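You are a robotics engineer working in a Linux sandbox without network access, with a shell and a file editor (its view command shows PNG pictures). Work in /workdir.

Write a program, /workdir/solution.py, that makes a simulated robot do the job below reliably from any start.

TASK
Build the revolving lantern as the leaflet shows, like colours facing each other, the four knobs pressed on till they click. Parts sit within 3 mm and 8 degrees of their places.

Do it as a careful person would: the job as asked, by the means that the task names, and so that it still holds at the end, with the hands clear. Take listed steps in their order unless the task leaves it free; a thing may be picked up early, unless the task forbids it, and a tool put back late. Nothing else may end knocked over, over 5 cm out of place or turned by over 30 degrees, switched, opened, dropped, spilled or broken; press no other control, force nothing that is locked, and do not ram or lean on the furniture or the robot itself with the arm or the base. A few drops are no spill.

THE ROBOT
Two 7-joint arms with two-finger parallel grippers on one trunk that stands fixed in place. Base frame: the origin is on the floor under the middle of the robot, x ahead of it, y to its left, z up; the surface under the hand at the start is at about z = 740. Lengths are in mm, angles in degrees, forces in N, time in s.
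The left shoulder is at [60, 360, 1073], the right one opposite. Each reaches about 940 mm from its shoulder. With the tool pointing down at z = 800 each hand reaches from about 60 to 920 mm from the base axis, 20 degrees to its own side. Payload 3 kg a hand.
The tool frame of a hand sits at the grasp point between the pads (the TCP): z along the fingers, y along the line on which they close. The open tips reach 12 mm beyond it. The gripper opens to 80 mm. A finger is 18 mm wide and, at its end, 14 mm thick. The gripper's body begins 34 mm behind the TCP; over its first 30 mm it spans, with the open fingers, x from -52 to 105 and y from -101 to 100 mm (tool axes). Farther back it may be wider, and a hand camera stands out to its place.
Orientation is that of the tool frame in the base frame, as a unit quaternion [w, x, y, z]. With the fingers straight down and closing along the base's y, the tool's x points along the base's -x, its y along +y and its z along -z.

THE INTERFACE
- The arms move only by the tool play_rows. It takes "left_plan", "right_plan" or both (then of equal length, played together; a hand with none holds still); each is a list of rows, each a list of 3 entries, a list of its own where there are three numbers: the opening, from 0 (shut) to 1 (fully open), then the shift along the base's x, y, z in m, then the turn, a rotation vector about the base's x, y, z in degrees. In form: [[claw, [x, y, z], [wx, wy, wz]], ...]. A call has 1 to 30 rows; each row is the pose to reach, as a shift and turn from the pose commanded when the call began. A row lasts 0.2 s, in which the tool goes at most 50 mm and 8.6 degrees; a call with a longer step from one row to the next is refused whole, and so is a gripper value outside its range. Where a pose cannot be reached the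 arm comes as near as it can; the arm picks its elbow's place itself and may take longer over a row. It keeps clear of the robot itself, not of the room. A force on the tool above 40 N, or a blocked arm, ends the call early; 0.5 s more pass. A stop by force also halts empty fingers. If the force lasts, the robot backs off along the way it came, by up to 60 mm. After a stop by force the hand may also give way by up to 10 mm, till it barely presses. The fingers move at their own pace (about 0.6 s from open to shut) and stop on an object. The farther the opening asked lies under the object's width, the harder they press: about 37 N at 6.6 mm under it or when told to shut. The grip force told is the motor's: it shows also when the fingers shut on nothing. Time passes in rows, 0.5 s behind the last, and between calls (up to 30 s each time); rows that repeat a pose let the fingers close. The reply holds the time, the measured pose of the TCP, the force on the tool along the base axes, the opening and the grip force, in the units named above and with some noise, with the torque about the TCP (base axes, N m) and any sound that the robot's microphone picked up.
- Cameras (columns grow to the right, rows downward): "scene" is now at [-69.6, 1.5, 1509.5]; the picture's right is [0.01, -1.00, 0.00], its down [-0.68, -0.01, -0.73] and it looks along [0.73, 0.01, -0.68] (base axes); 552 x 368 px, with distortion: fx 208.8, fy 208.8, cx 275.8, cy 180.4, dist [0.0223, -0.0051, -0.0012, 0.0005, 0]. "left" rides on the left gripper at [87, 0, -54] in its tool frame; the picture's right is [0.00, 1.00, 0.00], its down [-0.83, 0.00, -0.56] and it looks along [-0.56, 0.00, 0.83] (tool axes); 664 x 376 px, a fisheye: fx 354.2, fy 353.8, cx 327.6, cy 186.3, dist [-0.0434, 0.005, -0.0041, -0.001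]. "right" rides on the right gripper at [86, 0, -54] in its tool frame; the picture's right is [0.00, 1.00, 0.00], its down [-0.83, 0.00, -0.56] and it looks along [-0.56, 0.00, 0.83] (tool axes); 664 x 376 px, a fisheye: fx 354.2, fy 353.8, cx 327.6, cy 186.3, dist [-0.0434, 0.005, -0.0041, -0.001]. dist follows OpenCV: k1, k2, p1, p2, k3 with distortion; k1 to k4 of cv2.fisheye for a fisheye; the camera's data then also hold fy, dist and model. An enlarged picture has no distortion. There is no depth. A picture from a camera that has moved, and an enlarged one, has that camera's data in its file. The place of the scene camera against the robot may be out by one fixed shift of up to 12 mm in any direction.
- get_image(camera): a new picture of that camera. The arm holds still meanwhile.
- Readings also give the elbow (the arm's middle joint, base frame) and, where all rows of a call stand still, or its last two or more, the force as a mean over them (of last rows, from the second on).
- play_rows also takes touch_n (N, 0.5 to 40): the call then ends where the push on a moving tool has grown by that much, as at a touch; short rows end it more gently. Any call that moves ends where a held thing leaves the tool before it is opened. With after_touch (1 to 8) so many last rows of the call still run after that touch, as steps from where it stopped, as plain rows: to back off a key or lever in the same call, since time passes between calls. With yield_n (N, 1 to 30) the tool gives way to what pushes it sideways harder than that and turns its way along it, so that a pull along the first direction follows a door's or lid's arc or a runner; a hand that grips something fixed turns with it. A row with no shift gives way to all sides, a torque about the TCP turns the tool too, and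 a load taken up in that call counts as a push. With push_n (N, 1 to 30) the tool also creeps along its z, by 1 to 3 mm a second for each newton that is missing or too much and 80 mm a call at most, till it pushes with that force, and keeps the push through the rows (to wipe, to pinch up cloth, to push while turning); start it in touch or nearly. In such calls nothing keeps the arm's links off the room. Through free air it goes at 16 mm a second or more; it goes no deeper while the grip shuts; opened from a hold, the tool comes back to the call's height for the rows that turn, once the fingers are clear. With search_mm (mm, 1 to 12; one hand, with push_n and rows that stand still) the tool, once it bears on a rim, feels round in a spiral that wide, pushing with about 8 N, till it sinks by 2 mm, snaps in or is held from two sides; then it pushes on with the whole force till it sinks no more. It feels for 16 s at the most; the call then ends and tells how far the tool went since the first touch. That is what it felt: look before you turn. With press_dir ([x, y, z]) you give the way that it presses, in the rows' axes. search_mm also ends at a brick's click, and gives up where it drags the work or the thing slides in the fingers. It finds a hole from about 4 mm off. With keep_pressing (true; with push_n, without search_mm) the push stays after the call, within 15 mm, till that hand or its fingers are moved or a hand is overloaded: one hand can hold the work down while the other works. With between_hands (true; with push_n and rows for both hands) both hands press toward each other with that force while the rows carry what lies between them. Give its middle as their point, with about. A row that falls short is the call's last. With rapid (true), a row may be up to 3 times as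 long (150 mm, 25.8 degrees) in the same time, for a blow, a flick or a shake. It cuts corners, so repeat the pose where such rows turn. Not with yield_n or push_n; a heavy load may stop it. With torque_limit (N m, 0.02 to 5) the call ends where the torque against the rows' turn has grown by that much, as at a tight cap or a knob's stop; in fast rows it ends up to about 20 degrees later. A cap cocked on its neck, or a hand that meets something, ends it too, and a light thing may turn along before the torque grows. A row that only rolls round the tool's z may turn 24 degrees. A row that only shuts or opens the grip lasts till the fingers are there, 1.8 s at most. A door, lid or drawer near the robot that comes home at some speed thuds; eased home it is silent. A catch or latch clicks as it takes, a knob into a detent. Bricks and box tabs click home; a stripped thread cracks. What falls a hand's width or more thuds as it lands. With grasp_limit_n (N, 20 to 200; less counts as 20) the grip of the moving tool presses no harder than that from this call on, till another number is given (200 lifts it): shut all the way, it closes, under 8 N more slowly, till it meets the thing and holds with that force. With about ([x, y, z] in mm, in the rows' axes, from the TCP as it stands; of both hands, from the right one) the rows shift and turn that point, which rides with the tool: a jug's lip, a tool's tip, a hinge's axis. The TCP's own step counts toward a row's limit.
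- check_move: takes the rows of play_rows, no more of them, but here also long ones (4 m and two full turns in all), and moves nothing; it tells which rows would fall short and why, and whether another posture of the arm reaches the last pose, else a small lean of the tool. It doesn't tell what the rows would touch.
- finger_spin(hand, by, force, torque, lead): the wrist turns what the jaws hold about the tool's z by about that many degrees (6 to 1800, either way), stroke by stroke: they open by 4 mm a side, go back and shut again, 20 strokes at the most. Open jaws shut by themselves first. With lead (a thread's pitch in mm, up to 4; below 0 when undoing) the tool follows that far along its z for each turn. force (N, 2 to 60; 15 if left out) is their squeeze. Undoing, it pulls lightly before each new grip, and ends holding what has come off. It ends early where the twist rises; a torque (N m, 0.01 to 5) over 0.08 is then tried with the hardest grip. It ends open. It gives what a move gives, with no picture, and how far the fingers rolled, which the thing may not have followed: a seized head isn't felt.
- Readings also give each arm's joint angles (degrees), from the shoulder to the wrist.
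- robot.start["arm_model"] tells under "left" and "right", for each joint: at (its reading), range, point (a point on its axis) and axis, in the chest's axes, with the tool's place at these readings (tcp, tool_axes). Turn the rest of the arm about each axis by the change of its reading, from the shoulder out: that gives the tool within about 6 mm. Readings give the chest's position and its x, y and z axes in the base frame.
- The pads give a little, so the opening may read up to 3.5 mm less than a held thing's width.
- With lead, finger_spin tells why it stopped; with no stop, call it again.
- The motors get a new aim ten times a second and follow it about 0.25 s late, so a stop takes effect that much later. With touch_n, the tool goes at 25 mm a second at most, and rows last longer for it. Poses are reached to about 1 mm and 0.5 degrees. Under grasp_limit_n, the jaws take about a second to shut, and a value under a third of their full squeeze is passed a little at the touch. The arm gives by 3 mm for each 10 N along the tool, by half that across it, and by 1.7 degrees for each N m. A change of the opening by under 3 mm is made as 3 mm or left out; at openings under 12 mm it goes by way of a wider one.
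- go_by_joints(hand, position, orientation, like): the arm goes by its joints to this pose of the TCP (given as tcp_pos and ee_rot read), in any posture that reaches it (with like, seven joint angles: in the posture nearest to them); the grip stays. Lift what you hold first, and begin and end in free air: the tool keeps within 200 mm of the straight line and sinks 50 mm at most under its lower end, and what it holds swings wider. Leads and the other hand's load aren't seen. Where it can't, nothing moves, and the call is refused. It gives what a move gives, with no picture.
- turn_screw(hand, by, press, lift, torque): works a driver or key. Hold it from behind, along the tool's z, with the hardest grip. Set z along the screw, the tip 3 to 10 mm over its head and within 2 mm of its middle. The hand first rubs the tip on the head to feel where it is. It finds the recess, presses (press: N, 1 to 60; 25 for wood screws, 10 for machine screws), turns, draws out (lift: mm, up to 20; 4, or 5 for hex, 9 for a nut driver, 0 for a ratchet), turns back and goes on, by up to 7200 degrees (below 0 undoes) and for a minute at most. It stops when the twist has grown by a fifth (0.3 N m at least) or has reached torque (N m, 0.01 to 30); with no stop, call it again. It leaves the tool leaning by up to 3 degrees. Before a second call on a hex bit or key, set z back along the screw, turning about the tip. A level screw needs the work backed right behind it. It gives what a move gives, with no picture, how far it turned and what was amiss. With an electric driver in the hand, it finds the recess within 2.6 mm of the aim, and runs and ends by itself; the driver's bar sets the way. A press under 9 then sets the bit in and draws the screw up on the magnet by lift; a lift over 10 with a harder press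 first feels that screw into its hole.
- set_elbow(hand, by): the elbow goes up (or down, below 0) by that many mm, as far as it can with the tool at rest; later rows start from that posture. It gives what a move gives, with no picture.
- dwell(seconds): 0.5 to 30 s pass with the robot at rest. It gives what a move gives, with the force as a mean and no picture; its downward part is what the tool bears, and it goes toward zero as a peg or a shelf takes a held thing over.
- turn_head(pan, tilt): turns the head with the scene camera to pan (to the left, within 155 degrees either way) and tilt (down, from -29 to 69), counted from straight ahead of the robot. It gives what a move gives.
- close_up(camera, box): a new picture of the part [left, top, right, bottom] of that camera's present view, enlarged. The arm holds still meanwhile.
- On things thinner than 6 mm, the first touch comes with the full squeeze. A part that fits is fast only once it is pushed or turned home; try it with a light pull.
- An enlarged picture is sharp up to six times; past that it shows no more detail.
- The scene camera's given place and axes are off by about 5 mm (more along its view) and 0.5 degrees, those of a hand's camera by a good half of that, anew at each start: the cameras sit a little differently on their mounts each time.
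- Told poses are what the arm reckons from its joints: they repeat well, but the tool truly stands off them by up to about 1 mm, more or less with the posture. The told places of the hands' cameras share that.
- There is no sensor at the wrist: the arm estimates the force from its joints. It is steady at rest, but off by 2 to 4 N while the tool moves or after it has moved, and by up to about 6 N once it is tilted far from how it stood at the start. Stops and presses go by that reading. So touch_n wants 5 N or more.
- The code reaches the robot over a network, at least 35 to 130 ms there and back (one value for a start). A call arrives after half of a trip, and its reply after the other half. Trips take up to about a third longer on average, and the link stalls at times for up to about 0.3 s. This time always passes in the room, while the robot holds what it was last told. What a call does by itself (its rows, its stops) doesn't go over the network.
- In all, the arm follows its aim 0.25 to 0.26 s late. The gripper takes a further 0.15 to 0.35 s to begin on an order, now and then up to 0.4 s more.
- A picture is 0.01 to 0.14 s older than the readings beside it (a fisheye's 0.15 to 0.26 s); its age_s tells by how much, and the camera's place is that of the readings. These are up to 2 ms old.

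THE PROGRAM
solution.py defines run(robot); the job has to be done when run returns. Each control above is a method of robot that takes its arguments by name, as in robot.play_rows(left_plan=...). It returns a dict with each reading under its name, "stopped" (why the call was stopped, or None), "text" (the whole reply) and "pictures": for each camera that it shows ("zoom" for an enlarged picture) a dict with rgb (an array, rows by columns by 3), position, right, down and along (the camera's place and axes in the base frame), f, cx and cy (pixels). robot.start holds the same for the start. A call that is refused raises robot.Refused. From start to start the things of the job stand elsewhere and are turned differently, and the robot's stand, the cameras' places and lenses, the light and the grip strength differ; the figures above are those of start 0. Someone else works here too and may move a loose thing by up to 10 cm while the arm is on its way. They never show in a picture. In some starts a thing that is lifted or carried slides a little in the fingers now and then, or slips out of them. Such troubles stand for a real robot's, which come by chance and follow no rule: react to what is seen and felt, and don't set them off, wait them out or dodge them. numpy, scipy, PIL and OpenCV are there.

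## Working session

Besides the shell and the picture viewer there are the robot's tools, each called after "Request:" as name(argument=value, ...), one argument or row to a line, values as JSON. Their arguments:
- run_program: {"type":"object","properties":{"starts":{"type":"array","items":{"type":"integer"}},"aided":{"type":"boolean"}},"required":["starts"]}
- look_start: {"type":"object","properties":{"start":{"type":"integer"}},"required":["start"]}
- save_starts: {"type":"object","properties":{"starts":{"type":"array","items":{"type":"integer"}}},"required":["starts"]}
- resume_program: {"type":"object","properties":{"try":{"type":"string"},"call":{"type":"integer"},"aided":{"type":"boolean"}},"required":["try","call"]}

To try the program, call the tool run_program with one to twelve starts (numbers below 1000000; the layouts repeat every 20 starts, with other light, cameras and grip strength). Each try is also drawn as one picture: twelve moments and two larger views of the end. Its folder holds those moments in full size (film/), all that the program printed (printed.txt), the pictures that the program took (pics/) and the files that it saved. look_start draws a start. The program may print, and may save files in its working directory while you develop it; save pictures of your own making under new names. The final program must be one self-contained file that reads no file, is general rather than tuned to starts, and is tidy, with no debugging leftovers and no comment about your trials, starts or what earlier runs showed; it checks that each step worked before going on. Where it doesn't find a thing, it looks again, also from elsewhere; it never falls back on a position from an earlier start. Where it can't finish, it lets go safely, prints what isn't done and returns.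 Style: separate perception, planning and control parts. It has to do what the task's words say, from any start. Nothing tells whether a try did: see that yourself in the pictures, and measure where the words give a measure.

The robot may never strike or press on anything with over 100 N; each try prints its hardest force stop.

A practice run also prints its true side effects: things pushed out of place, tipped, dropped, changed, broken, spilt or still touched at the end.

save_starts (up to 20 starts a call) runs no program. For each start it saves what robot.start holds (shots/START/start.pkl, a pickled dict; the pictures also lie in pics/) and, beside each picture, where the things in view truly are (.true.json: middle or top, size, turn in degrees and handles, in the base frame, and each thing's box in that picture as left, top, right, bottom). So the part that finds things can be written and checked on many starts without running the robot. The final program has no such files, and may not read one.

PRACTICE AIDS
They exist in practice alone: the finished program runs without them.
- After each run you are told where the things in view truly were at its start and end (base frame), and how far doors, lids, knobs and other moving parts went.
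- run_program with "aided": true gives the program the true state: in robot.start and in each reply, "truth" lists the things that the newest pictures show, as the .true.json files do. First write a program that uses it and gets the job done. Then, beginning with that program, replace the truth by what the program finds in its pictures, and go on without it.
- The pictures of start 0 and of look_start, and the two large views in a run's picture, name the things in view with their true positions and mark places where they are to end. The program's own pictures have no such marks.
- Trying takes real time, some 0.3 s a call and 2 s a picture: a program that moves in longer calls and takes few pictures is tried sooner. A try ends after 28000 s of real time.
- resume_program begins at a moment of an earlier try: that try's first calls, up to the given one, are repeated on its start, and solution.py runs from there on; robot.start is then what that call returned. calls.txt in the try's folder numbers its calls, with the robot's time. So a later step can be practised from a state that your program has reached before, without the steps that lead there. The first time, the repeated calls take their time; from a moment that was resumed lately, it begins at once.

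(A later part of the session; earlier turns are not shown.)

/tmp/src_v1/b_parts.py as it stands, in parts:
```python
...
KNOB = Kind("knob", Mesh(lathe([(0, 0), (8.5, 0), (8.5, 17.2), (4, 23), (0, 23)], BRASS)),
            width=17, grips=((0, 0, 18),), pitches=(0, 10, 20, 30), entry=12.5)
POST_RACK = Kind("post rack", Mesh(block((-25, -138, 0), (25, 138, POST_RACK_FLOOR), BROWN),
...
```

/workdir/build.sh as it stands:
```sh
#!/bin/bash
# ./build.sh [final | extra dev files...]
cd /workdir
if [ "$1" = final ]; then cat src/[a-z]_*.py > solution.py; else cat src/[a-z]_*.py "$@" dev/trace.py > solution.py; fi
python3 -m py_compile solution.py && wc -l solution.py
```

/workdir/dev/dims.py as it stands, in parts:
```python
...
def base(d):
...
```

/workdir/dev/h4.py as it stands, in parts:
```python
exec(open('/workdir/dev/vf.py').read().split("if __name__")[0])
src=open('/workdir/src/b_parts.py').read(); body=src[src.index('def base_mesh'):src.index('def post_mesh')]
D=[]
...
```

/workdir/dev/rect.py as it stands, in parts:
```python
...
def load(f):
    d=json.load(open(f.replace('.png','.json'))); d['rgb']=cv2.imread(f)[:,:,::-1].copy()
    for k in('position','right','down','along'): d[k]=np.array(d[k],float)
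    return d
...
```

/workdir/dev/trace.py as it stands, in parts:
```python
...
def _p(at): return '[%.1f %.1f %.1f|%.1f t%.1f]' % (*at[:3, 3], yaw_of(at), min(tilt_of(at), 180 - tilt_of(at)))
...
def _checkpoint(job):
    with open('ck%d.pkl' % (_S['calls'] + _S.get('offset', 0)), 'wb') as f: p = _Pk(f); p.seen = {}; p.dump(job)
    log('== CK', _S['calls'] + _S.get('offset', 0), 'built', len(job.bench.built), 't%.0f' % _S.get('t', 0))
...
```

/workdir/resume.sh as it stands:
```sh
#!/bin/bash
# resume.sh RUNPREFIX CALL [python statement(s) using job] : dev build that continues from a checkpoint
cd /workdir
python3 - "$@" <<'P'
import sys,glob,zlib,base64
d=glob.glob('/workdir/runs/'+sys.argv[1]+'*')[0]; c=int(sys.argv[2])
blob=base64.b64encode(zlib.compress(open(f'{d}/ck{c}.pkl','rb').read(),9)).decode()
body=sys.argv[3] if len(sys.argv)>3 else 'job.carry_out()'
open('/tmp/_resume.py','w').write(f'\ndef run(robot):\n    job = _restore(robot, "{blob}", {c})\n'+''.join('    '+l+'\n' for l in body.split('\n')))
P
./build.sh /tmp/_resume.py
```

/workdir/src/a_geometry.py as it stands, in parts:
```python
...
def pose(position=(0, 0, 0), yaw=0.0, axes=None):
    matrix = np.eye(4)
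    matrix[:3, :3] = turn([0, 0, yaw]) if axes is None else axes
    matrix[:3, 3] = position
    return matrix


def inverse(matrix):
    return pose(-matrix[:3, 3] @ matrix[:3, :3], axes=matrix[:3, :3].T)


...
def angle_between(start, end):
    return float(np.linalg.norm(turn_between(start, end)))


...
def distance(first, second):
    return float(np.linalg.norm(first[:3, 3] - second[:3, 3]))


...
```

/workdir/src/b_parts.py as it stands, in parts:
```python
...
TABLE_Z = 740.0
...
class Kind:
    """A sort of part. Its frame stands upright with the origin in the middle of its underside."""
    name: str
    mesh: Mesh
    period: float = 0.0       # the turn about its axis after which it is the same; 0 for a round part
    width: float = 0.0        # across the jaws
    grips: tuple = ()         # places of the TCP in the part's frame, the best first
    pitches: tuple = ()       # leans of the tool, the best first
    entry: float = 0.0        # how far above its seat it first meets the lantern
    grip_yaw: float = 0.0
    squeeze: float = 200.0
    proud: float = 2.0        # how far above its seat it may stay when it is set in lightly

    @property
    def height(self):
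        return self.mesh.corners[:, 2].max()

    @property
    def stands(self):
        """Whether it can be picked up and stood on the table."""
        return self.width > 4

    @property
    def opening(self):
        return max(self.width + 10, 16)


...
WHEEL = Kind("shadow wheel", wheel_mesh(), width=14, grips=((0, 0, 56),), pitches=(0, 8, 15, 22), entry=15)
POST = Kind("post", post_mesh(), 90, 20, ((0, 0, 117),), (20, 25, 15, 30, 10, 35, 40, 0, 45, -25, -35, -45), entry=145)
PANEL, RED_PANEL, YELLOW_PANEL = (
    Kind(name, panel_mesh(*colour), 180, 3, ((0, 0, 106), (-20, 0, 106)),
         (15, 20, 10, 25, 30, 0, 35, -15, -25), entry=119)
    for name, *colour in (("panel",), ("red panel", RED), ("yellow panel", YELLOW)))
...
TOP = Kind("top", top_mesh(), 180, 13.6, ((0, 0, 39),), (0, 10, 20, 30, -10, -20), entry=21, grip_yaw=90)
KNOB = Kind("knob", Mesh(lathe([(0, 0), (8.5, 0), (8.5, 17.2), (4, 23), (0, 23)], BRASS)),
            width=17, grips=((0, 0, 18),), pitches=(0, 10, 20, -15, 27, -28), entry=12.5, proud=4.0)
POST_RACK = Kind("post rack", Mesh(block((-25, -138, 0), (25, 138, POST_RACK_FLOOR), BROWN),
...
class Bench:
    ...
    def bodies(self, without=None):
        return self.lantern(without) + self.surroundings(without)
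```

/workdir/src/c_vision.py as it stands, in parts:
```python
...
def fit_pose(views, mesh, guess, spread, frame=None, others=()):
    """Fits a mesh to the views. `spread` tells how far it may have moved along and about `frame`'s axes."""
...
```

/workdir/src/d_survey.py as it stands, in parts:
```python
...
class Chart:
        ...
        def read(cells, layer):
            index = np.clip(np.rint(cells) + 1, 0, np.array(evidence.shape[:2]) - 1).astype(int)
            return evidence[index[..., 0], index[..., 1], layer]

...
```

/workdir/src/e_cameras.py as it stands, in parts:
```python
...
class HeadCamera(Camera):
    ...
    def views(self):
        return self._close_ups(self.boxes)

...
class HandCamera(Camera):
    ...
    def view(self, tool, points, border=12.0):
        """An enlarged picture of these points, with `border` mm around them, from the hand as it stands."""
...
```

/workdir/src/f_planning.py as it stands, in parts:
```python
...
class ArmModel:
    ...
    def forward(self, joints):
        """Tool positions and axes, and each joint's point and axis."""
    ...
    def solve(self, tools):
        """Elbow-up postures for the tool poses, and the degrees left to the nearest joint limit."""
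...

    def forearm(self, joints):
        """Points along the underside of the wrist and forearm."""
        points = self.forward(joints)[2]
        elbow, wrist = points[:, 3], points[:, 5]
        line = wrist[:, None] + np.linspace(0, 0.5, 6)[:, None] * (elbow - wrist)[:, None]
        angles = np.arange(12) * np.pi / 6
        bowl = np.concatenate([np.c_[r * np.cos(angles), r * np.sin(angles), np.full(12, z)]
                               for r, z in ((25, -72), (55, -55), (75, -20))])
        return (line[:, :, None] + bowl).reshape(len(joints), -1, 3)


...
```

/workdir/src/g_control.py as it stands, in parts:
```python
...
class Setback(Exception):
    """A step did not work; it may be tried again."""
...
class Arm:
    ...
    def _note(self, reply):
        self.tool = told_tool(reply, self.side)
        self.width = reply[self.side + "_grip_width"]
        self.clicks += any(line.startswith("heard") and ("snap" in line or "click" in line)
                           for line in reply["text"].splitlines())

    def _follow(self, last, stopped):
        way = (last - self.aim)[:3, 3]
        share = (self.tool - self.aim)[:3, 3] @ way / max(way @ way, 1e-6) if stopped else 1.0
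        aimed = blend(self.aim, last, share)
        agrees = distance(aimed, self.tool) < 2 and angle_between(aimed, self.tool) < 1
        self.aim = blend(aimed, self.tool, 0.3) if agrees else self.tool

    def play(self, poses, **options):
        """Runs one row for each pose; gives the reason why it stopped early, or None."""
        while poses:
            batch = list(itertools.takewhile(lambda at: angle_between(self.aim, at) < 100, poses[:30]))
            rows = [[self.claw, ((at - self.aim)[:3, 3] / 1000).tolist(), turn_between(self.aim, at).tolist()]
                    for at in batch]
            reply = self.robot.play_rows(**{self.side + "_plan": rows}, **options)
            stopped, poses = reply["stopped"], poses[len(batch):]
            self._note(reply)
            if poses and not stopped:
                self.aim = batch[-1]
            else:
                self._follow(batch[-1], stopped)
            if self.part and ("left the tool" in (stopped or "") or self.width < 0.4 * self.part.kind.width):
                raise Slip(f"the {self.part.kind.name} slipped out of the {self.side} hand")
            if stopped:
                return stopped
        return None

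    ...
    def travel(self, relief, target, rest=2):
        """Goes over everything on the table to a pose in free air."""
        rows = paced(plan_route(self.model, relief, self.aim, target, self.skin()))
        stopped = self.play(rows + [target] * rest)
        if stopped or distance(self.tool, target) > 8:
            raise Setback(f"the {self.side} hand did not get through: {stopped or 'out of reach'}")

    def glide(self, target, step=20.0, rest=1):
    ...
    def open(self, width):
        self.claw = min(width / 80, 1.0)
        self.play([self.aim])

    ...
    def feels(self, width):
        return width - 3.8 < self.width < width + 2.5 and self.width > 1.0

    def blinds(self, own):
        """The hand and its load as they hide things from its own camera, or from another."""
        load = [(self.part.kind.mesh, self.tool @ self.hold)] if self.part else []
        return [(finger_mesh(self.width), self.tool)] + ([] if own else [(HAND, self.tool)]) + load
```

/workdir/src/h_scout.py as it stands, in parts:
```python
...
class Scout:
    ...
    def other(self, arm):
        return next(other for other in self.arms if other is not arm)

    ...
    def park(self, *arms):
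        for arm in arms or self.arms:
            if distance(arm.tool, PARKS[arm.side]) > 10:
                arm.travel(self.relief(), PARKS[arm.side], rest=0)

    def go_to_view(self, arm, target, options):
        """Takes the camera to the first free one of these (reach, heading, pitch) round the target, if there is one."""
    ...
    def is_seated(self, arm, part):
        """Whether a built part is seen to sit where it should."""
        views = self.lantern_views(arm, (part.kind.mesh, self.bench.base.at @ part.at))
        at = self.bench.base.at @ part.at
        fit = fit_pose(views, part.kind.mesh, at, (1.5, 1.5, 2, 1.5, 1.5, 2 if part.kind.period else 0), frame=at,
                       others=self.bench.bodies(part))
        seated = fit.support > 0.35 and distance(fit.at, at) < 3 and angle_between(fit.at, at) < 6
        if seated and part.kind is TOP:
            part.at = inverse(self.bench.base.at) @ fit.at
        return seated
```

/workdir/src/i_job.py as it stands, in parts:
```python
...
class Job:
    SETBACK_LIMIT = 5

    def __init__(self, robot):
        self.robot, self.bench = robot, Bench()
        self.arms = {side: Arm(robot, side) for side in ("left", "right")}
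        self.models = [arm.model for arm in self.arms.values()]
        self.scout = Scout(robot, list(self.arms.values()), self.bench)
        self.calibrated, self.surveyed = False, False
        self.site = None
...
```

View /tmp/m.png

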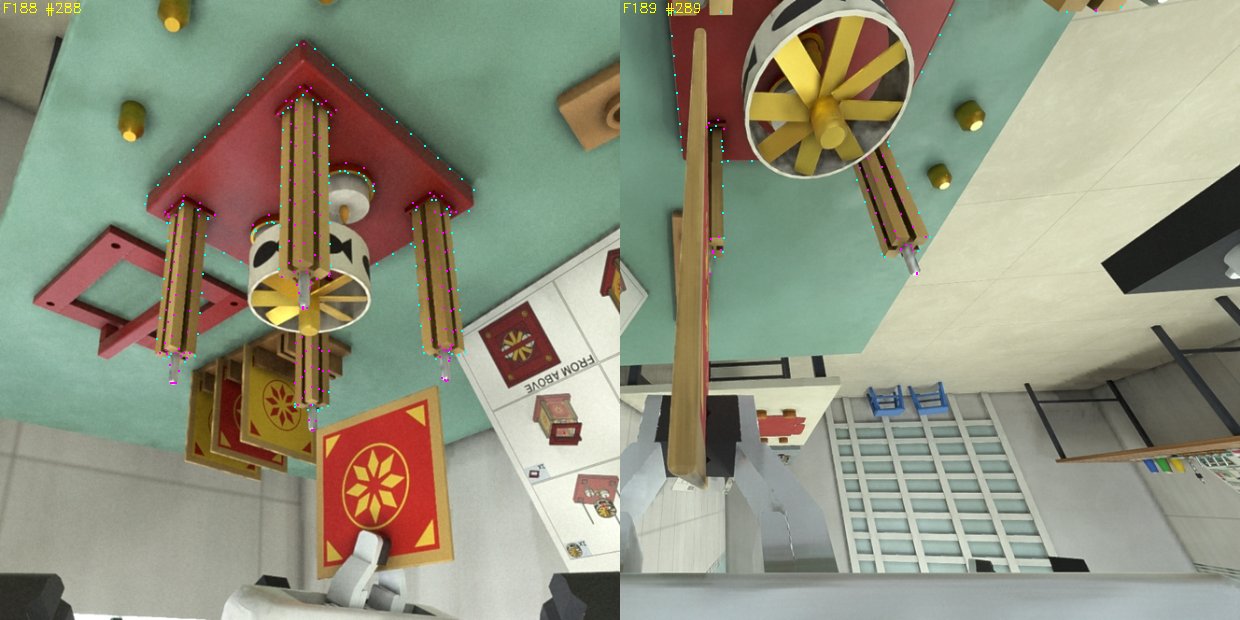

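```bash
cd /workdir && ./lg 021_start9 "#29[0-9] R" 75 | grep -v "lantern \[[0-9]*\] sup" | cut -c1-130 | awk 'NR>8' | head -62; grep -n "#110 L" runs/021_start9/log.txt; grep -n "#109 L" runs/021_start9/log.txt;  grep -n "pick left tea" runs/021_start9/log.txt
```

```text
   F198 lantern [296, 297] sup 0.66 d (0.0 -0.3 0.0 0 0 -0.1) [686.8 3.9 740.0|39.2 t0.0]
   F201 red panel [296, 297] sup 0.90 d (0 -1.6 0.2 -0.4 -0.3 -0.4) [738.0 43.5 881.3|-51.1 t0.7]
   sink right [740.1 42.7 871.1|129.7 t28.5] -6
    #298 R n17 c0.00 (0.0 0.0 -120.0) touch=7.0 > (739.2 44.4 874.9) w3.4 F(1 4 4) STOP
    #299 R n7 c0.00 (0.0 0.0 -9.8) touch=7.0 > (739.0 44.2 874.9) w3.4 F(1 3 4) STOP
  #300 R n10 c0.00 (0.0 0.0 138.2) > (739.9 42.3 1012.4) w3.4 F(2 2 4)
  F202 lantern [301, 302] sup 0.71 d (1.1 0.0 0.0 0 0 -0.5) [687.9 3.9 740.0|38.6 t0.0]
  F205 red panel [301, 302] sup 0.88 d (-0.4 1.1 -0.5 0.3 0.4 0.5) [736.8 44.4 908.1|-50.7 t0.2]
  feel_in right [65.0 0.0 27.0|-90.0 t0.0]
   #303 R n4 c0.00 (2.0 -0.3 0.0) > (742.0 42.6 1012.8) w3.4 F(3 1 3)
   sink right [741.9 42.0 871.3|128.9 t28.5] 114
    #304 R n7 c0.00 (0.0 0.0 -27.5) touch=7.0 > (741.8 42.7 985.5) w3.4 F(2 1 4)
   F206 lantern [305, 306] sup 0.67 d (0 0.0 0.0 0 0 -0.1) [687.9 3.9 740.0|38.6 t0.0]
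   F209 red panel [305, 306] sup 0.92 d (0 -0.2 -0.4 0.1 0.0 0.0) [738.5 45.4 880.8|-51.3 t0.4]
   sink right [741.9 42.0 871.3|128.9 t28.5] -6
    #307 R n17 c0.00 (0.0 0.0 -120.2) touch=7.0 > (741.1 43.6 875.2) w3.4 F(0 2 2) STOP
    #308 R n7 c0.00 (0.0 0.0 -9.9) touch=7.0 > (741.1 43.5 875.1) w3.4 F(1 3 2) STOP
  #309 R n10 c0.00 (0.0 0.0 138.9) > (742.3 42.4 1013.8) w3.4 F(1 2 3)
  F210 lantern [310, 311] sup 0.67 d (1.3 -0.3 0.0 0 0 -0.7) [689.2 3.7 740.0|37.8 t0.0]
  F213 red panel [310, 311] sup 0.90 d (0.3 0.1 -0.1 0.1 0.0 0.1) [739.3 45.2 909.0|-51.2 t0.5]
  feel_in right [65.0 0.0 27.0|-90.0 t0.0]
   #312 R n4 c0.00 (1.6 -1.2 0.0) > (743.8 40.8 1014.0) w3.4 F(1 1 3)
   sink right [743.3 41.6 871.9|128.0 t28.7] 114
    #313 R n7 c0.00 (0.0 0.0 -28.1) touch=7.0 > (743.7 41.2 986.0) w3.4 F(2 1 2)
   F214 lantern [314, 315] sup 0.67 d (0.1 -0.1 0.0 0 0 -0.1) [689.2 3.5 740.0|37.7 t0.0]
   F217 red panel [314, 315] sup 0.93 d (-0.2 -0.3 -0.1 0.2 0.2 -0.1) [740.7 42.6 881.0|-52.3 t0.2]
   sink right [743.3 41.6 871.9|128.0 t28.7] -6
    #316 R n17 c0.00 (0.0 0.0 -120.1) touch=7.0 > (742.8 42.8 874.6) w3.4 F(2 3 3) STOP
    #317 R n6 c0.00 (0.0 0.0 -8.7) touch=7.0 > (743.0 42.9 874.6) w3.4 F(2 3 3) STOP
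  #318 R n10 c0.00 (0.0 0.0 139.6) > (743.7 40.9 1013.7) w3.4 F(1 0 2)
  SETBACK the red panel would not go in
== CK 318 built 8 t632
look_round
 #319 L n11 c1.00 (-102.3 312.6 -2.5) > (429.7 540.1 1079.8) w79.7 F(1 1 1)
 #320 R n20 c0.00 (-313.4 -561.7 65.9) > (430.2 -521.0 1079.2) w3.4 F(2 2 1)
== CK 322 built 8 t0
add red panel [65.0 0.0 27.0|90.0 t0.0]
 insert right [65.0 -0.0 27.0|-90.0 t0.0]
  #323 L n13 c1.00 (106.7 -314.0 2.7) > (537.1 225.5 1082.9) w79.7 F(0 3 -1)
  #324 R n21 c0.00 (315.5 562.0 -38.8) > (745.8 41.7 1040.8) w3.4 F(1 1 3)
  F218 lantern [325, 326] sup 0.76 d (-0.7 -0.1 0.0 0.0 0 0.2) [690.6 3.4 740.0|37.7 t0.0]
  F221 red panel [325, 326] sup 0.85 d (0.8 0.3 0.3 -0.7 -0.9 0.0) [743.4 43.2 936.2|-52.6 t1.0]
  #327 R n3 c0.00 (-0.1 -1.4 0.0) > (745.5 40.0 1040.7) w3.4 F(3 1 3)
  #328 R n2 c0.00 (0.0 0.0 -27.0) touch=7.0 > (745.6 40.2 1014.4) w3.4 F(3 1 3)
  F222 lantern [329, 330] sup 0.75 d (-0.2 -0.2 0.0 0 0 -0.2) [690.4 3.2 740.0|37.5 t0.0]
  F225 red panel [329, 330] sup 0.92 d (0.1 -0.2 0.0 0.2 0.4 0.0) [742.3 42.6 909.9|-52.2 t0.4]
  feel_in right [65.0 -0.0 27.0|-90.0 t0.0]
   #331 R n4 c0.00 (-1.0 0.3 0.0) > (744.7 40.0 1014.2) w3.4 F(2 2 3)
   sink right [744.5 40.5 871.6|127.7 t28.3] 114
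    #332 R n7 c0.00 (0.0 0.0 -28.6) touch=7.0 > (745.1 40.3 985.4) w3.4 F(3 1 2)
   F226 lantern [333, 334] sup 0.69 d (-0.2 0.1 0.0 0 0 -0.2) [690.2 3.3 740.0|37.2 t0.0]
147:  #110 L n17 c0.00 (129.2 -278.3 165.7) > (701.1 -5.3 965.2) w34.4 F(-0 1 -1) || q(164 -76 -93 75 -76 86 10) t236
145:  #109 L n5 c0.00 (0 0.0 30.0) > (579.9 255.0 792.3) w34.4 F(0 -1 -2) || q(118 -71 -108 126 -88 62 46) t233
131: pick left tea light[582.5 257.2 740.0|0.0 t0.0] pitch 4 g[ 0.  0. 22.] ease 1.00/0.35
185: pick left tea light[641.2 378.6 740.0|0.0 t0.0] pitch 4 g[ 0.  0. 22.] ease 1.00/0.28
```

```bash
cd /workdir && for s in 4 8 2 9 10 12; do for a in L R; do echo -n "$s $a: "; grep -E "#[0-9]+ $a " runs/021_start$s/log.txt | sed 's/.*|| q(//; s/).*//' | awk '{printf "%d/%d ", $1, $3}' | tr ' ' '\n' | awk 'NR%8==1' | tr '\n' ' '; echo; done; done; grep -E "#(9[0-9]|10[0-9]|6[0-9]|7[0-9]|8[0-9]) L" runs/021_start9/log.txt | cut -c1-140 | head -24
```

```text
4 L: -32/6 2/24 -2/16 4/17 2/20 5/18 1/14 26/-1 3/5 12/19 -3/2 20/3 14/12 -4/11 1/32 -4/10 -6/33 -5/7 25/5 23/-2 -12/6 28/4 4/25 -26/0 
4 R: -6/-16 5/12 25/-11 12/24 
8 L: -8/-16 24/-2 26/0 27/-8 14/-4 21/8 11/-6 36/-14 17/-14 6/-29 
8 R: -4/-18 3/15 18/14 23/11 26/10 9/9 
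2 L: -11/-14 23/5 3/16 16/25 -1/8 24/2 15/-9 21/6 -3/11 10/30 -3/43 -17/19 -18/16 -34/7 -22/14 14/36 14/31 
2 R: -8/-14 6/-4 -21/-2 
9 L: -9/-15 30/-22 19/-40 164/-92 120/-111 40/-13 26/-26 26/3 42/-52 46/-17 42/-37 53/-31 36/-43 46/-26 44/-32 6/-20 45/-11 68/-47 54/-41 38/-21 
9 R: -7/-16 23/7 22/9 7/17 23/4 24/-12 56/-39 56/-36 41/-54 52/-35 52/-32 54/-24 18/-12 34/1 18/-14 24/0 7/5 36/-8 
10 L: -31/5 6/24 8/27 24/3 3/15 11/28 -12/8 21/6 14/17 -10/21 6/35 6/4 -7/45 -19/34 9/36 4/23 -16/17 12/27 3/28 1/33 0/34 -89/112 -108/121 -108/120 -108/128 -106/126 -106/126 
10 R: -6/-16 7/-6 16/16 11/-11 19/14 20/-13 42/-12 35/-9 -2/13 20/15 5/17 16/12 17/9 -5/15 
12 L: -8/-16 17/6 19/5 21/4 27/5 31/-8 19/5 14/15 7/1 27/-7 18/8 7/4 16/11 0/5 14/6 -5/6 24/7 20/0 -11/4 27/3 -19/17 -32/6 
12 R: -8/-14 2/14 23/9 26/8 21/5 21/-9 16/19 8/22 32/10 50/-18 78/-58 56/-36 60/-38 60/-38 60/-38 59/-37 59/-36 59/-36 61/-41 60/-40 61/-40 44/-56 
  #60 L n1 c0.40 (0.0 0.0 0.0) > (677.7 38.3 777.1) w32.2 F(1 1 1) || q(42 51 -16 89 19 43 -56) t125
  #61 L n11 c0.40 (0.0 0.0 151.1) > (677.1 38.8 928.2) w32.2 F(1 1 1) || q(43 36 -19 90 13 56 -52) t128
 #64 L n18 c0.40 (-247.3 501.5 151.9) > (429.5 539.8 1080.0) w32.2 F(1 0 0) || q(19 -32 -40 142 -22 66 -8) t133
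   #68 L n13 c1.00 (94.7 -283.0 2.6) > (524.2 256.4 1082.8) w79.9 F(-0 1 -1) || q(60 -35 -52 149 -8 31 -41) t143
  #86 L n15 c0.40 (86.3 -124.0 -86.2) > (610.8 132.5 996.2) w32.0 F(0 1 2) || q(141 -41 -109 103 -28 73 -112) t188
  #87 L n14 c0.40 (68.4 -98.4 -68.4) > (678.8 34.5 927.8) w32.0 F(-0 0 -1) || q(161 -60 -113 86 -56 73 -175) t192
  #90 L n3 c0.40 (-0.5 0.6 0.0) > (678.8 34.6 927.8) w32.0 F(-0 0 -1) || q(161 -60 -113 86 -56 73 -175) t194
  #91 L n8 c0.40 (0.0 0.0 -150.9) touch=7.0 > (678.2 34.8 777.3) w32.0 F(1 -0 1) || q(164 -74 -119 84 -69 65 -171) t200
  #92 L n2 c0.00 (0.0 0.0 0.0) grasp=200.0 > (678.5 35.2 777.3) w21.8 F(2 1 1) || q(164 -74 -119 84 -69 65 -171) t202
  #93 L n9 c0.00 (13.6 -39.6 0.0) > (689.3 2.9 776.2) w21.8 F(-2 5 0) || q(164 -99 -92 76 -98 86 -170) t204
  #94 L n1 c0.40 (0.0 0.0 0.0) > (689.2 1.7 777.3) w31.9 F(0 1 0) || q(164 -99 -92 76 -98 86 -170) t205
  #95 L n11 c0.40 (0.0 0.0 151.5) > (689.0 2.6 928.4) w31.9 F(1 1 -0) || q(163 -80 -93 77 -80 90 -170) t208
  #99 L n14 c0.57 (-47.6 111.2 0.2) > (641.4 114.1 928.5) w45.7 F(1 -1 1) || q(140 -76 -92 102 -75 85 -75) t213
  #100 L n14 c0.57 (-49.4 115.3 0.2) > (592.1 228.7 929.2) w45.7 F(1 -0 0) || q(116 -68 -91 123 -73 74 18) t217
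  #101 L n6 c0.57 (-12.3 28.8 0.1) > (579.8 257.9 929.2) w45.7 F(1 1 -0) || q(110 -66 -90 127 -73 72 41) t219
  #103 L n3 c0.57 (0.5 -2.0 0.0) > (580.6 255.2 929.6) w45.7 F(-0 1 -0) || q(111 -66 -90 127 -73 72 41) t220
  #104 L n6 c0.57 (0.0 0.0 -115.1) touch=7.0 > (580.7 256.2 813.4) w45.7 F(0 -0 2) || q(116 -71 -105 126 -85 64 45) t225
  #106 L n3 c0.57 (-0.2 -0.4 0.0) > (580.8 255.3 814.0) w45.7 F(-1 1 0) || q(116 -71 -105 126 -86 64 45) t227
  #107 L n3 c0.57 (0.0 0.0 -51.9) touch=7.0 > (580.3 255.4 762.5) w45.7 F(0 0 2) || q(120 -74 -111 124 -91 60 46) t229
  #108 L n2 c0.00 (0.0 0.0 0.0) grasp=25 > (580.3 255.5 762.5) w34.4 F(0 0 2) || q(120 -74 -111 124 -91 60 46) t231
  #109 L n5 c0.00 (0 0.0 30.0) > (579.9 255.0 792.3) w34.4 F(0 -1 -2) || q(118 -71 -108 126 -88 62 46) t233
```

```bash
cd /workdir && ./lg 021_start9 "F226 lantern" 9 | grep -v "lantern \[[0-9]*\] sup" | cut -c1-130; for s in 4 9 10 12 2; do echo "== $s"; grep -A3 -E "sink .* -6$" runs/021_start$s/log.txt | sed 's/ *||.*//' | awk '/sink/{split($5,a,"|"); z=a[1]; got=0} /#[0-9]+ [LR] .*touch/{if(!got){n=split($0,b,">"); split(b[2],c," "); sub(/\)/,"",c[3]); printf "%.0f:%.1f%s ", z, c[3]-z, ($0~/STOP/?"":"n"); got=1}}'; echo; done; grep -E "#(298|307|316) R" runs/021_start9/log.txt | sed 's/.*||//'
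```

```text
   F226 lantern [333, 334] sup 0.69 d (-0.2 0.1 0.0 0 0 -0.2) [690.2 3.3 740.0|37.2 t0.0]
   F229 red panel [333, 334] sup 0.93 d (-0.9 0.3 -0.4 0.4 0.4 -0.2) [741.9 43.3 880.5|-52.8 t0.7]
   sink right [744.5 40.5 871.6|127.7 t28.3] -6
    #335 R n16 c0.00 (0.0 0.0 -119.8) touch=7.0 > (743.7 41.4 874.9) w3.4 F(0 4 4) STOP
    #336 R n7 c0.00 (0.0 0.0 -9.3) touch=7.0 > (744.0 41.5 874.9) w3.4 F(0 4 4) STOP
  #337 R n10 c0.00 (0.0 0.0 139.3) > (744.1 39.9 1013.5) w3.4 F(3 0 3)
  F230 lantern [338, 339] sup 0.74 d (0.9 -0.3 0.0 0 0 -0.4) [691.1 3.0 740.0|36.9 t0.0]
== 4
782:1.9 783:1.2 841:1.4 862:-0.1 878:0.2 879:0.0 879:-0.3 880:-0.8 872:0.3 
== 9
786:1.0 783:1.3 847:0.8 863:-0.2 880:-1.1 879:0.3 879:0.1 879:0.3 871:3.8 871:3.9 872:2.7 872:3.3 872:2.4 872:1.2 873:0.3 872:0.4 872:0.9 927:0.3 
== 10
782:2.0 783:0.8 848:1.0 864:-0.5 879:0.3 878:0.0 878:0.5 879:0.3 873:0.2 873:0.5 873:0.2 873:0.4 924:0.7 913:1.7 912:1.9 912:2.3 913:1.3 
== 12
784:1.5 783:1.4 841:1.1 863:-0.2 878:0.5 879:0.1 879:0.0 879:0.5 872:0.6 872:0.6 873:0.3 
== 2
782:1.2 784:0.7 846:1.4 863:-0.3n 878:0.8 878:3.7 
 q(57 66 -38 58 6 62 87) t595
 q(56 66 -36 57 5 62 88) t612
 q(54 66 -35 55 3 64 89) t628
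```

```bash
cd /workdir && grep "== CK" runs/021_start9/log.txt | head -8; ./lg 021_start9 "CK 70" 30 | grep -v "^ *F" | cut -c1-110; grep -E "#(6[89]|7[0-9]|8[0-7]) L" runs/021_start9/log.txt | cut -c1-140; python3 - <<'P'
import pickle
s=pickle.load(open('/workdir/shots/0/start.pkl','rb'))
print(s['arm_model']['left']['range'], s['arm_model']['left']['at'])
print([k for k in s])
P
```

```text
== CK 2 built 0 t0
== CK 6 built 0 t0
== CK 29 built 0 t0
== CK 33 built 0 t0
== CK 35 built 0 t0
== CK 63 built 0 t0
== CK 67 built 0 t0
== CK 97 built 0 t0
   #68 L n13 c1.00 (94.7 -283.0 2.6) > (524.2 256.4 1082.8) w79.9 F(-0 1 -1) || q(60 -35 -52 149 -8 31 -41) t143
  #86 L n15 c0.40 (86.3 -124.0 -86.2) > (610.8 132.5 996.2) w32.0 F(0 1 2) || q(141 -41 -109 103 -28 73 -112) t188
  #87 L n14 c0.40 (68.4 -98.4 -68.4) > (678.8 34.5 927.8) w32.0 F(-0 0 -1) || q(161 -60 -113 86 -56 73 -175) t192
[[-164.0, 164.0], [-99.0, 99.0], [-164.0, 164.0], [6.0, 174.0], [-164.0, 164.0], [-33.0, 179.0], [-209.0, 119.0]] [-39.03, -20.55, 0.21, 144.1, 0.04, 56.37, -38.88]
['stopped', 'text', 'time_s', 'left_tcp_pos', 'left_ee_rot', 'left_force', 'left_wrist_torque', 'left_grip_width', 'left_gripper_force', 'left_joint angles', 'left_elbow', 'right_tcp_pos', 'right_ee_rot', 'right_force', 'right_wrist_torque', 'right_grip_width', 'right_gripper_force', 'right_joint angles', 'right_elbow', 'chest position', 'chest axes', 'head pan, tilt', 'pictures', 'arm_model']
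```

```bash
cd /workdir && ./resume.sh 021_start9 67 'a = job.arms["left"]
def el(by):
    r = robot.set_elbow(hand="left", by=by); a._note(r); log("elbow", np.array(r["left_elbow"]), r["text"][:150].replace("\n", "/"))
job.scout.keep_watch(a)
el(60); el(60)
relief = job.scout.relief()
T = pose((678.8, 34.5, 927.8), axes=tool_axes(a.model.bearing(pose((678,34,0)))+165*a.model.sense, 0))
log(a.model.solve([T]))
a.travel(relief, T)
el(100); el(100); el(300)
T2 = pose((600, 250, 960), axes=tool_axes(0, 10))
a.travel(relief, T2)
el(100); el(300)
q = a.model.solve([T2])[0][0]; log(q)
x, y, z, w = Rotation.from_matrix(T2[:3,:3]).as_quat()
r = robot.go_by_joints(hand="left", position=T2[:3,3].tolist(), orientation=[w,x,y,z], like=q.tolist()); log(r["text"][:200].replace("\n", "/"))
print(open("log.txt").read()[-2600:])'
```

```text
2062 solution.py
```

Request:
resume_program(
  try="021_start9",
  call=67,
)

```text
start 9: the program ran to its end; ended at 163 s after 13 calls; force stops 0; side effects: none; picture: runs/022_start9/film.png
truly, at the start (base frame, mm): lantern base middle [781.0, 27.0, 824.0], turned -72.0 degrees; lantern post middle [815.0, 448.0, 814.0], turned -75.0 degrees; lantern panel middle [859.0, -132.0, 808.0], turned -11.0 degrees; lantern post middle [829.0, 396.0, 814.0], turned -75.0 degrees; lantern panel middle [849.0, -182.0, 808.0], turned -11.0 degrees; lantern post middle [843.0, 344.0, 814.0], turned -75.0 degrees; lantern panel middle [840.0, -226.0, 808.0], turned -11.0 degrees; lantern post middle [857.0, 292.0, 814.0], turned -75.0 degrees; lantern panel middle [830.0, -276.0, 808.0], turned -11.0 degrees; tea light middle [580.0, 257.0, 757.0], turned -76.0 degrees; tea light middle [638.0, 378.0, 757.0], turned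 -72.0 degrees; lantern spindle middle [871.0, 240.0, 798.0], turned -75.0 degrees; shadow wheel middle [711.0, 246.0, 771.0], turned -100.0 degrees; lantern top middle [658.0, -230.0, 762.0], turned -96.0 degrees; lantern knob middle [635.0, 197.0, 751.0], turned -113.0 degrees; lantern knob middle [630.0, -42.0, 751.0], turned -90.0 degrees
truly, at the end (base frame, mm): lantern base middle [679.0, 36.0, 824.0], turned -50.0 degrees; lantern post middle [815.0, 448.0, 814.0], turned -75.0 degrees; lantern panel middle [859.0, -132.0, 808.0], turned -11.0 degrees; lantern post middle [829.0, 396.0, 814.0], turned -75.0 degrees; lantern panel middle [849.0, -182.0, 808.0], turned -11.0 degrees; lantern post middle [843.0, 344.0, 814.0], turned -75.0 degrees; lantern panel middle [840.0, -226.0, 808.0], turned -11.0 degrees; lantern post middle [857.0, 292.0, 814.0], turned -75.0 degrees; lantern panel middle [830.0, -276.0, 808.0], turned -11.0 degrees; tea light middle [580.0, 257.0, 757.0], turned -76.0 degrees; tea light middle [638.0, 378.0, 757.0], turned -72.0 degrees; lantern spindle middle [871.0, 240.0, 798.0], turned -75.0 degrees; shadow wheel middle [711.0, 246.0, 771.0], turned -100.0 degrees; lantern top middle [658.0, -230.0, 762.0], turned -96.0 degrees; lantern knob middle [635.0, 197.0, 751.0], turned -113.0 degrees; lantern knob middle [561.0, -59.0, 751.0], turned -90.0 degrees
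5 -23 -16 147 29 35 -68) t142
elbow (26.1 402.1 1394.7) time_s: 142.4/left_tcp_pos: [524.4, 256.6, 1082.6]/left_ee_rot: [0.245, 0.443, 0.853, -0.128]/left_force: [-0.2, 0.6, -0.3]/left_wrist_torque: [-0.05,
(array([[  27.74,   34.84,   -0.  ,   89.81,    0.01,   55.35, -165.06]]), array([43.94]))
#71 L n15 c1.00 (106.5 -153.5 -106.9) > (631.4 103.3 976.1) w79.9 F(-0 3 1) || q(33 23 -13 101 14 64 -136) t146
#72 L n9 c1.00 (47.8 -68.8 -47.9) > (679.0 34.9 927.6) w79.9 F(-1 1 -1) || q(34 35 -7 90 5 56 -168) t149
#73 L set_elbow hand=left by=100 > (679.0 35.0 927.7) w79.9 F(-1 1 -1) || q(34 35 -7 90 5 56 -168) t150
elbow (273.1 231.1 1284.1) time_s: 149.5/left_tcp_pos: [679.0, 35.0, 927.7]/left_ee_rot: [-0.001, 0.994, -0.111, -0.001]/left_force: [-0.7, 1.4, -1.0]/left_wrist_torque: [0.03, 
#74 L set_elbow hand=left by=100 > (679.0 35.0 927.6) w79.9 F(-1 1 -1) || q(34 35 -7 90 5 56 -168) t150
elbow (273.1 231.1 1284.1) time_s: 150.4/left_tcp_pos: [679.0, 35.0, 927.6]/left_ee_rot: [-0.001, 0.994, -0.111, -0.001]/left_force: [-0.6, 1.4, -1.0]/left_wrist_torque: [0.03, 
#75 L set_elbow hand=left by=300 > (679.0 35.0 927.6) w79.9 F(-1 1 -1) || q(34 35 -7 90 5 56 -168) t151
elbow (273.1 231.1 1284.1) time_s: 151.3/left_tcp_pos: [679.0, 35.0, 927.6]/left_ee_rot: [-0.001, 0.994, -0.111, -0.001]/left_force: [-0.7, 1.4, -1.1]/left_wrist_torque: [0.03, 
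#76 L n15 c1.00 (-40.8 111.5 16.7) > (638.1 146.5 944.9) w79.9 F(1 -0 -1) || q(41 21 -23 112 18 48 -85) t155
#77 L n16 c1.00 (-38.0 103.8 15.6) > (599.9 249.5 959.7) w79.9 F(1 -2 -1) || q(55 7 -43 133 5 32 8) t159
#78 L set_elbow hand=left by=100 > (600.0 249.5 959.7) w79.9 F(1 -2 -1) || q(55 7 -43 133 5 32 8) t160
elbow (164.1 309.9 1379.0) time_s: 159.7/left_tcp_pos: [600.0, 249.5, 959.7]/left_ee_rot: [0.087, 0.001, 0.996, 0.0]/left_force: [0.6, -1.8, -0.7]/left_wrist_torque: [0.11, 0.04
#79 L set_elbow hand=left by=300 > (600.0 249.5 959.7) w79.9 F(1 -2 -1) || q(55 7 -43 133 5 32 8) t161
elbow (164.1 309.9 1379.0) time_s: 160.6/left_tcp_pos: [600.0, 249.5, 959.7]/left_ee_rot: [0.087, 0.001, 0.996, 0.0]/left_force: [0.6, -1.8, -0.6]/left_wrist_torque: [0.1, 0.04,
(11.8 5.3 -0.1 132.8 -3.8 32.1 14.8)
#80 L go_by_joints hand=left > (600.0 249.9 960.2) w79.9 F(-0 -1 -0) || q(12 5 -1 133 -4 32 15) t163
time_s: 162.7/left_tcp_pos: [600.0, 249.9, 960.2]/left_ee_rot: [0.087, 0.001, 0.996, 0.001]/left_force: [-0.2, -0.7, -0.2]/left_wrist_torque: [-0.16, 0.06, 0.08]/left_grip_width: 79.9/left_gripper_for

calls 13 cpu 0 wall 12
```

```bash
cd /workdir
python3 - <<'P'
import re
def sub(f,a,b,n=1):
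    s=open(f).read(); assert a in s,(f,a); open(f,'w').write(s.replace(a,b,n))
f='src/b_parts.py'
sub(f,'proud: float = 2.0        #','proud: float = 4.0        #')
sub(f,'20, ((0, 0, 117),), (20, 25, 15, 30, 10, 35, 40, 0, 45, -25, -35, -45), entry=145)','20, ((0, 0, 117),), (20, 25, 15, 30, 10, 35, 40, 0, 45, -25, -35, -45),\n            entry=145, proud=3.0)')
sub(f,'(15, 20, 10, 25, 30, 0, 35, -15, -25), entry=119)','(15, 20, 10, 25, 30, 0, 35, -15, -25), entry=119, proud=8.0)')
sub(f,', entry=12.5, proud=4.0)',', entry=12.5)')
f='src/h_scout.py'
sub(f,'''        fit = fit_pose(views, part.kind.mesh, at, (1.5, 1.5, 2, 1.5, 1.5, 2 if part.kind.period else 0), frame=at,
                       others=self.bench.bodies(part))
        seated = fit.support > 0.35 and distance(fit.at, at) < 3 and angle_between(fit.at, at) < 6
        if seated and part.kind is TOP:
            part.at = inverse(self.bench.base.at) @ fit.at
        return seated
''','''        for play in (0.5, 1.5):
            spread = play * np.array([1, 1, 1, 1, 1, 1 if part.kind.period else 0])
            fit = fit_pose(views, part.kind.mesh, at, spread, at, self.bench.bodies(part))
            if fit.support > 0.35 and distance(fit.at, at) < 3 and angle_between(fit.at, at) < 6:
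                if part.kind is TOP:
                    part.at = inverse(self.bench.base.at) @ fit.at
                return True
        return False
''')
f='src/g_control.py'
sub(f,'''        self.width = reply[self.side + "_grip_width"]
''','''        self.width = reply[self.side + "_grip_width"]
        self.joints = np.array(reply[self.side + "_joint angles"], float)
''')
sub(f,'''        stopped = self.play(rows + [target] * rest)
        if stopped or distance(self.tool, target) > 8:
            raise Setback(f"the {self.side} hand did not get through: {stopped or 'out of reach'}")
''','''        rows += [target] * rest
        while rows:
            leg = self._batch(rows)
            stopped, rows = self.play(leg), rows[len(leg):]
            if stopped:
                raise Setback(f"the {self.side} hand did not get through: {stopped}")
            self.raise_elbow()
        if distance(self.tool, target) > 8:
            raise Setback(f"the {self.side} hand did not get through: out of reach")

    def raise_elbow(self):
        """Brings the elbow back up where it has wandered to the side, with the tool at rest."""
        (wanted,), spare = self.model.solve([self.aim])
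        if spare > 0 and abs(self.joints[2] - wanted[2]) > 25:
            self._note(self.robot.set_elbow(hand=self.side, by=300))
            if abs(self.joints[2] - wanted[2]) > 25 and self.model.detour(self.joints, wanted) < 6:
                self.swing_to(self.aim, wanted)

    def swing_to(self, target, posture):
        x, y, z, w = Rotation.from_matrix(target[:3, :3]).as_quat()
        self._note(self.robot.go_by_joints(hand=self.side, position=target[:3, 3].tolist(), orientation=[w, x, y, z],
                                           like=posture.tolist()))
        self._follow(target, None)
''')
sub(f,'''            batch = list(itertools.takewhile(lambda at: angle_between(self.aim, at) < 100, poses[:30]))
''','''            batch = self._batch(poses)
''')
sub(f,'''    def play(self, poses''','''    def _batch(self, poses):
        return list(itertools.takewhile(lambda at: angle_between(self.aim, at) < 100, poses[:30]))

    def play(self, poses''')
f='src/f_planning.py'
sub(f,'''    def forearm(self, joints):''','''    def detour(self, start, end):
        """How far the tool strays while the joints go straight between two postures that share its pose."""
        first, middle, last = self.forward(np.linspace(start, end, 3))[0]
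        return np.linalg.norm(middle - (first + last) / 2)

    def forearm(self, joints):''')
sub('src/i_job.py','SETBACK_LIMIT = 5','SETBACK_LIMIT = 6')
P
cat > dev/afterslip.py <<'P'

# dev: photograph the scene after a slip and stop
_note_slips = Job.note_slips
def note_slips(self):
    for arm in self.arms.values():
        if arm.part and not arm.feels(arm.part.kind.width):
            part, at = arm.part, arm.tool @ arm.hold
            arm.part = None
            spot = np.r_[(0.6 * at[:2, 3] + 0.4 * part.at[:2, 3]), TABLE_Z]
            print('DROP', part.kind.name, 'from', _p(part.at), 'at', _p(at))
            self.scout.park(self.scout.other(arm))
            V = []
            bearing = arm.model.bearing(pose(spot))
            for swing in (-55, 0, 55):
                if self.scout.go_to_view(arm, spot, [(reach, bearing + swing * k, pitch - (swing == 0) * 15, 30) for k in (1, .6) for pitch in (0, 12, 25) for reach in (420, 370)]):
                    v = arm.camera.view(arm.tool, spot[None], border=200); v.blinds = arm.blinds(own=True); V.append(v)
            self.scout.park()
            V += self.scout.head.views()
            fit_pose(V, part.kind.mesh, at, (1, 1, 1, 1, 1, 1))
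            _checkpoint(self)
            self.SETBACK_LIMIT = 0
            return
    _note_slips(self)
Job.note_slips = note_slips
P
./build.sh dev/afterslip.py
```

```text
2098 solution.py
```

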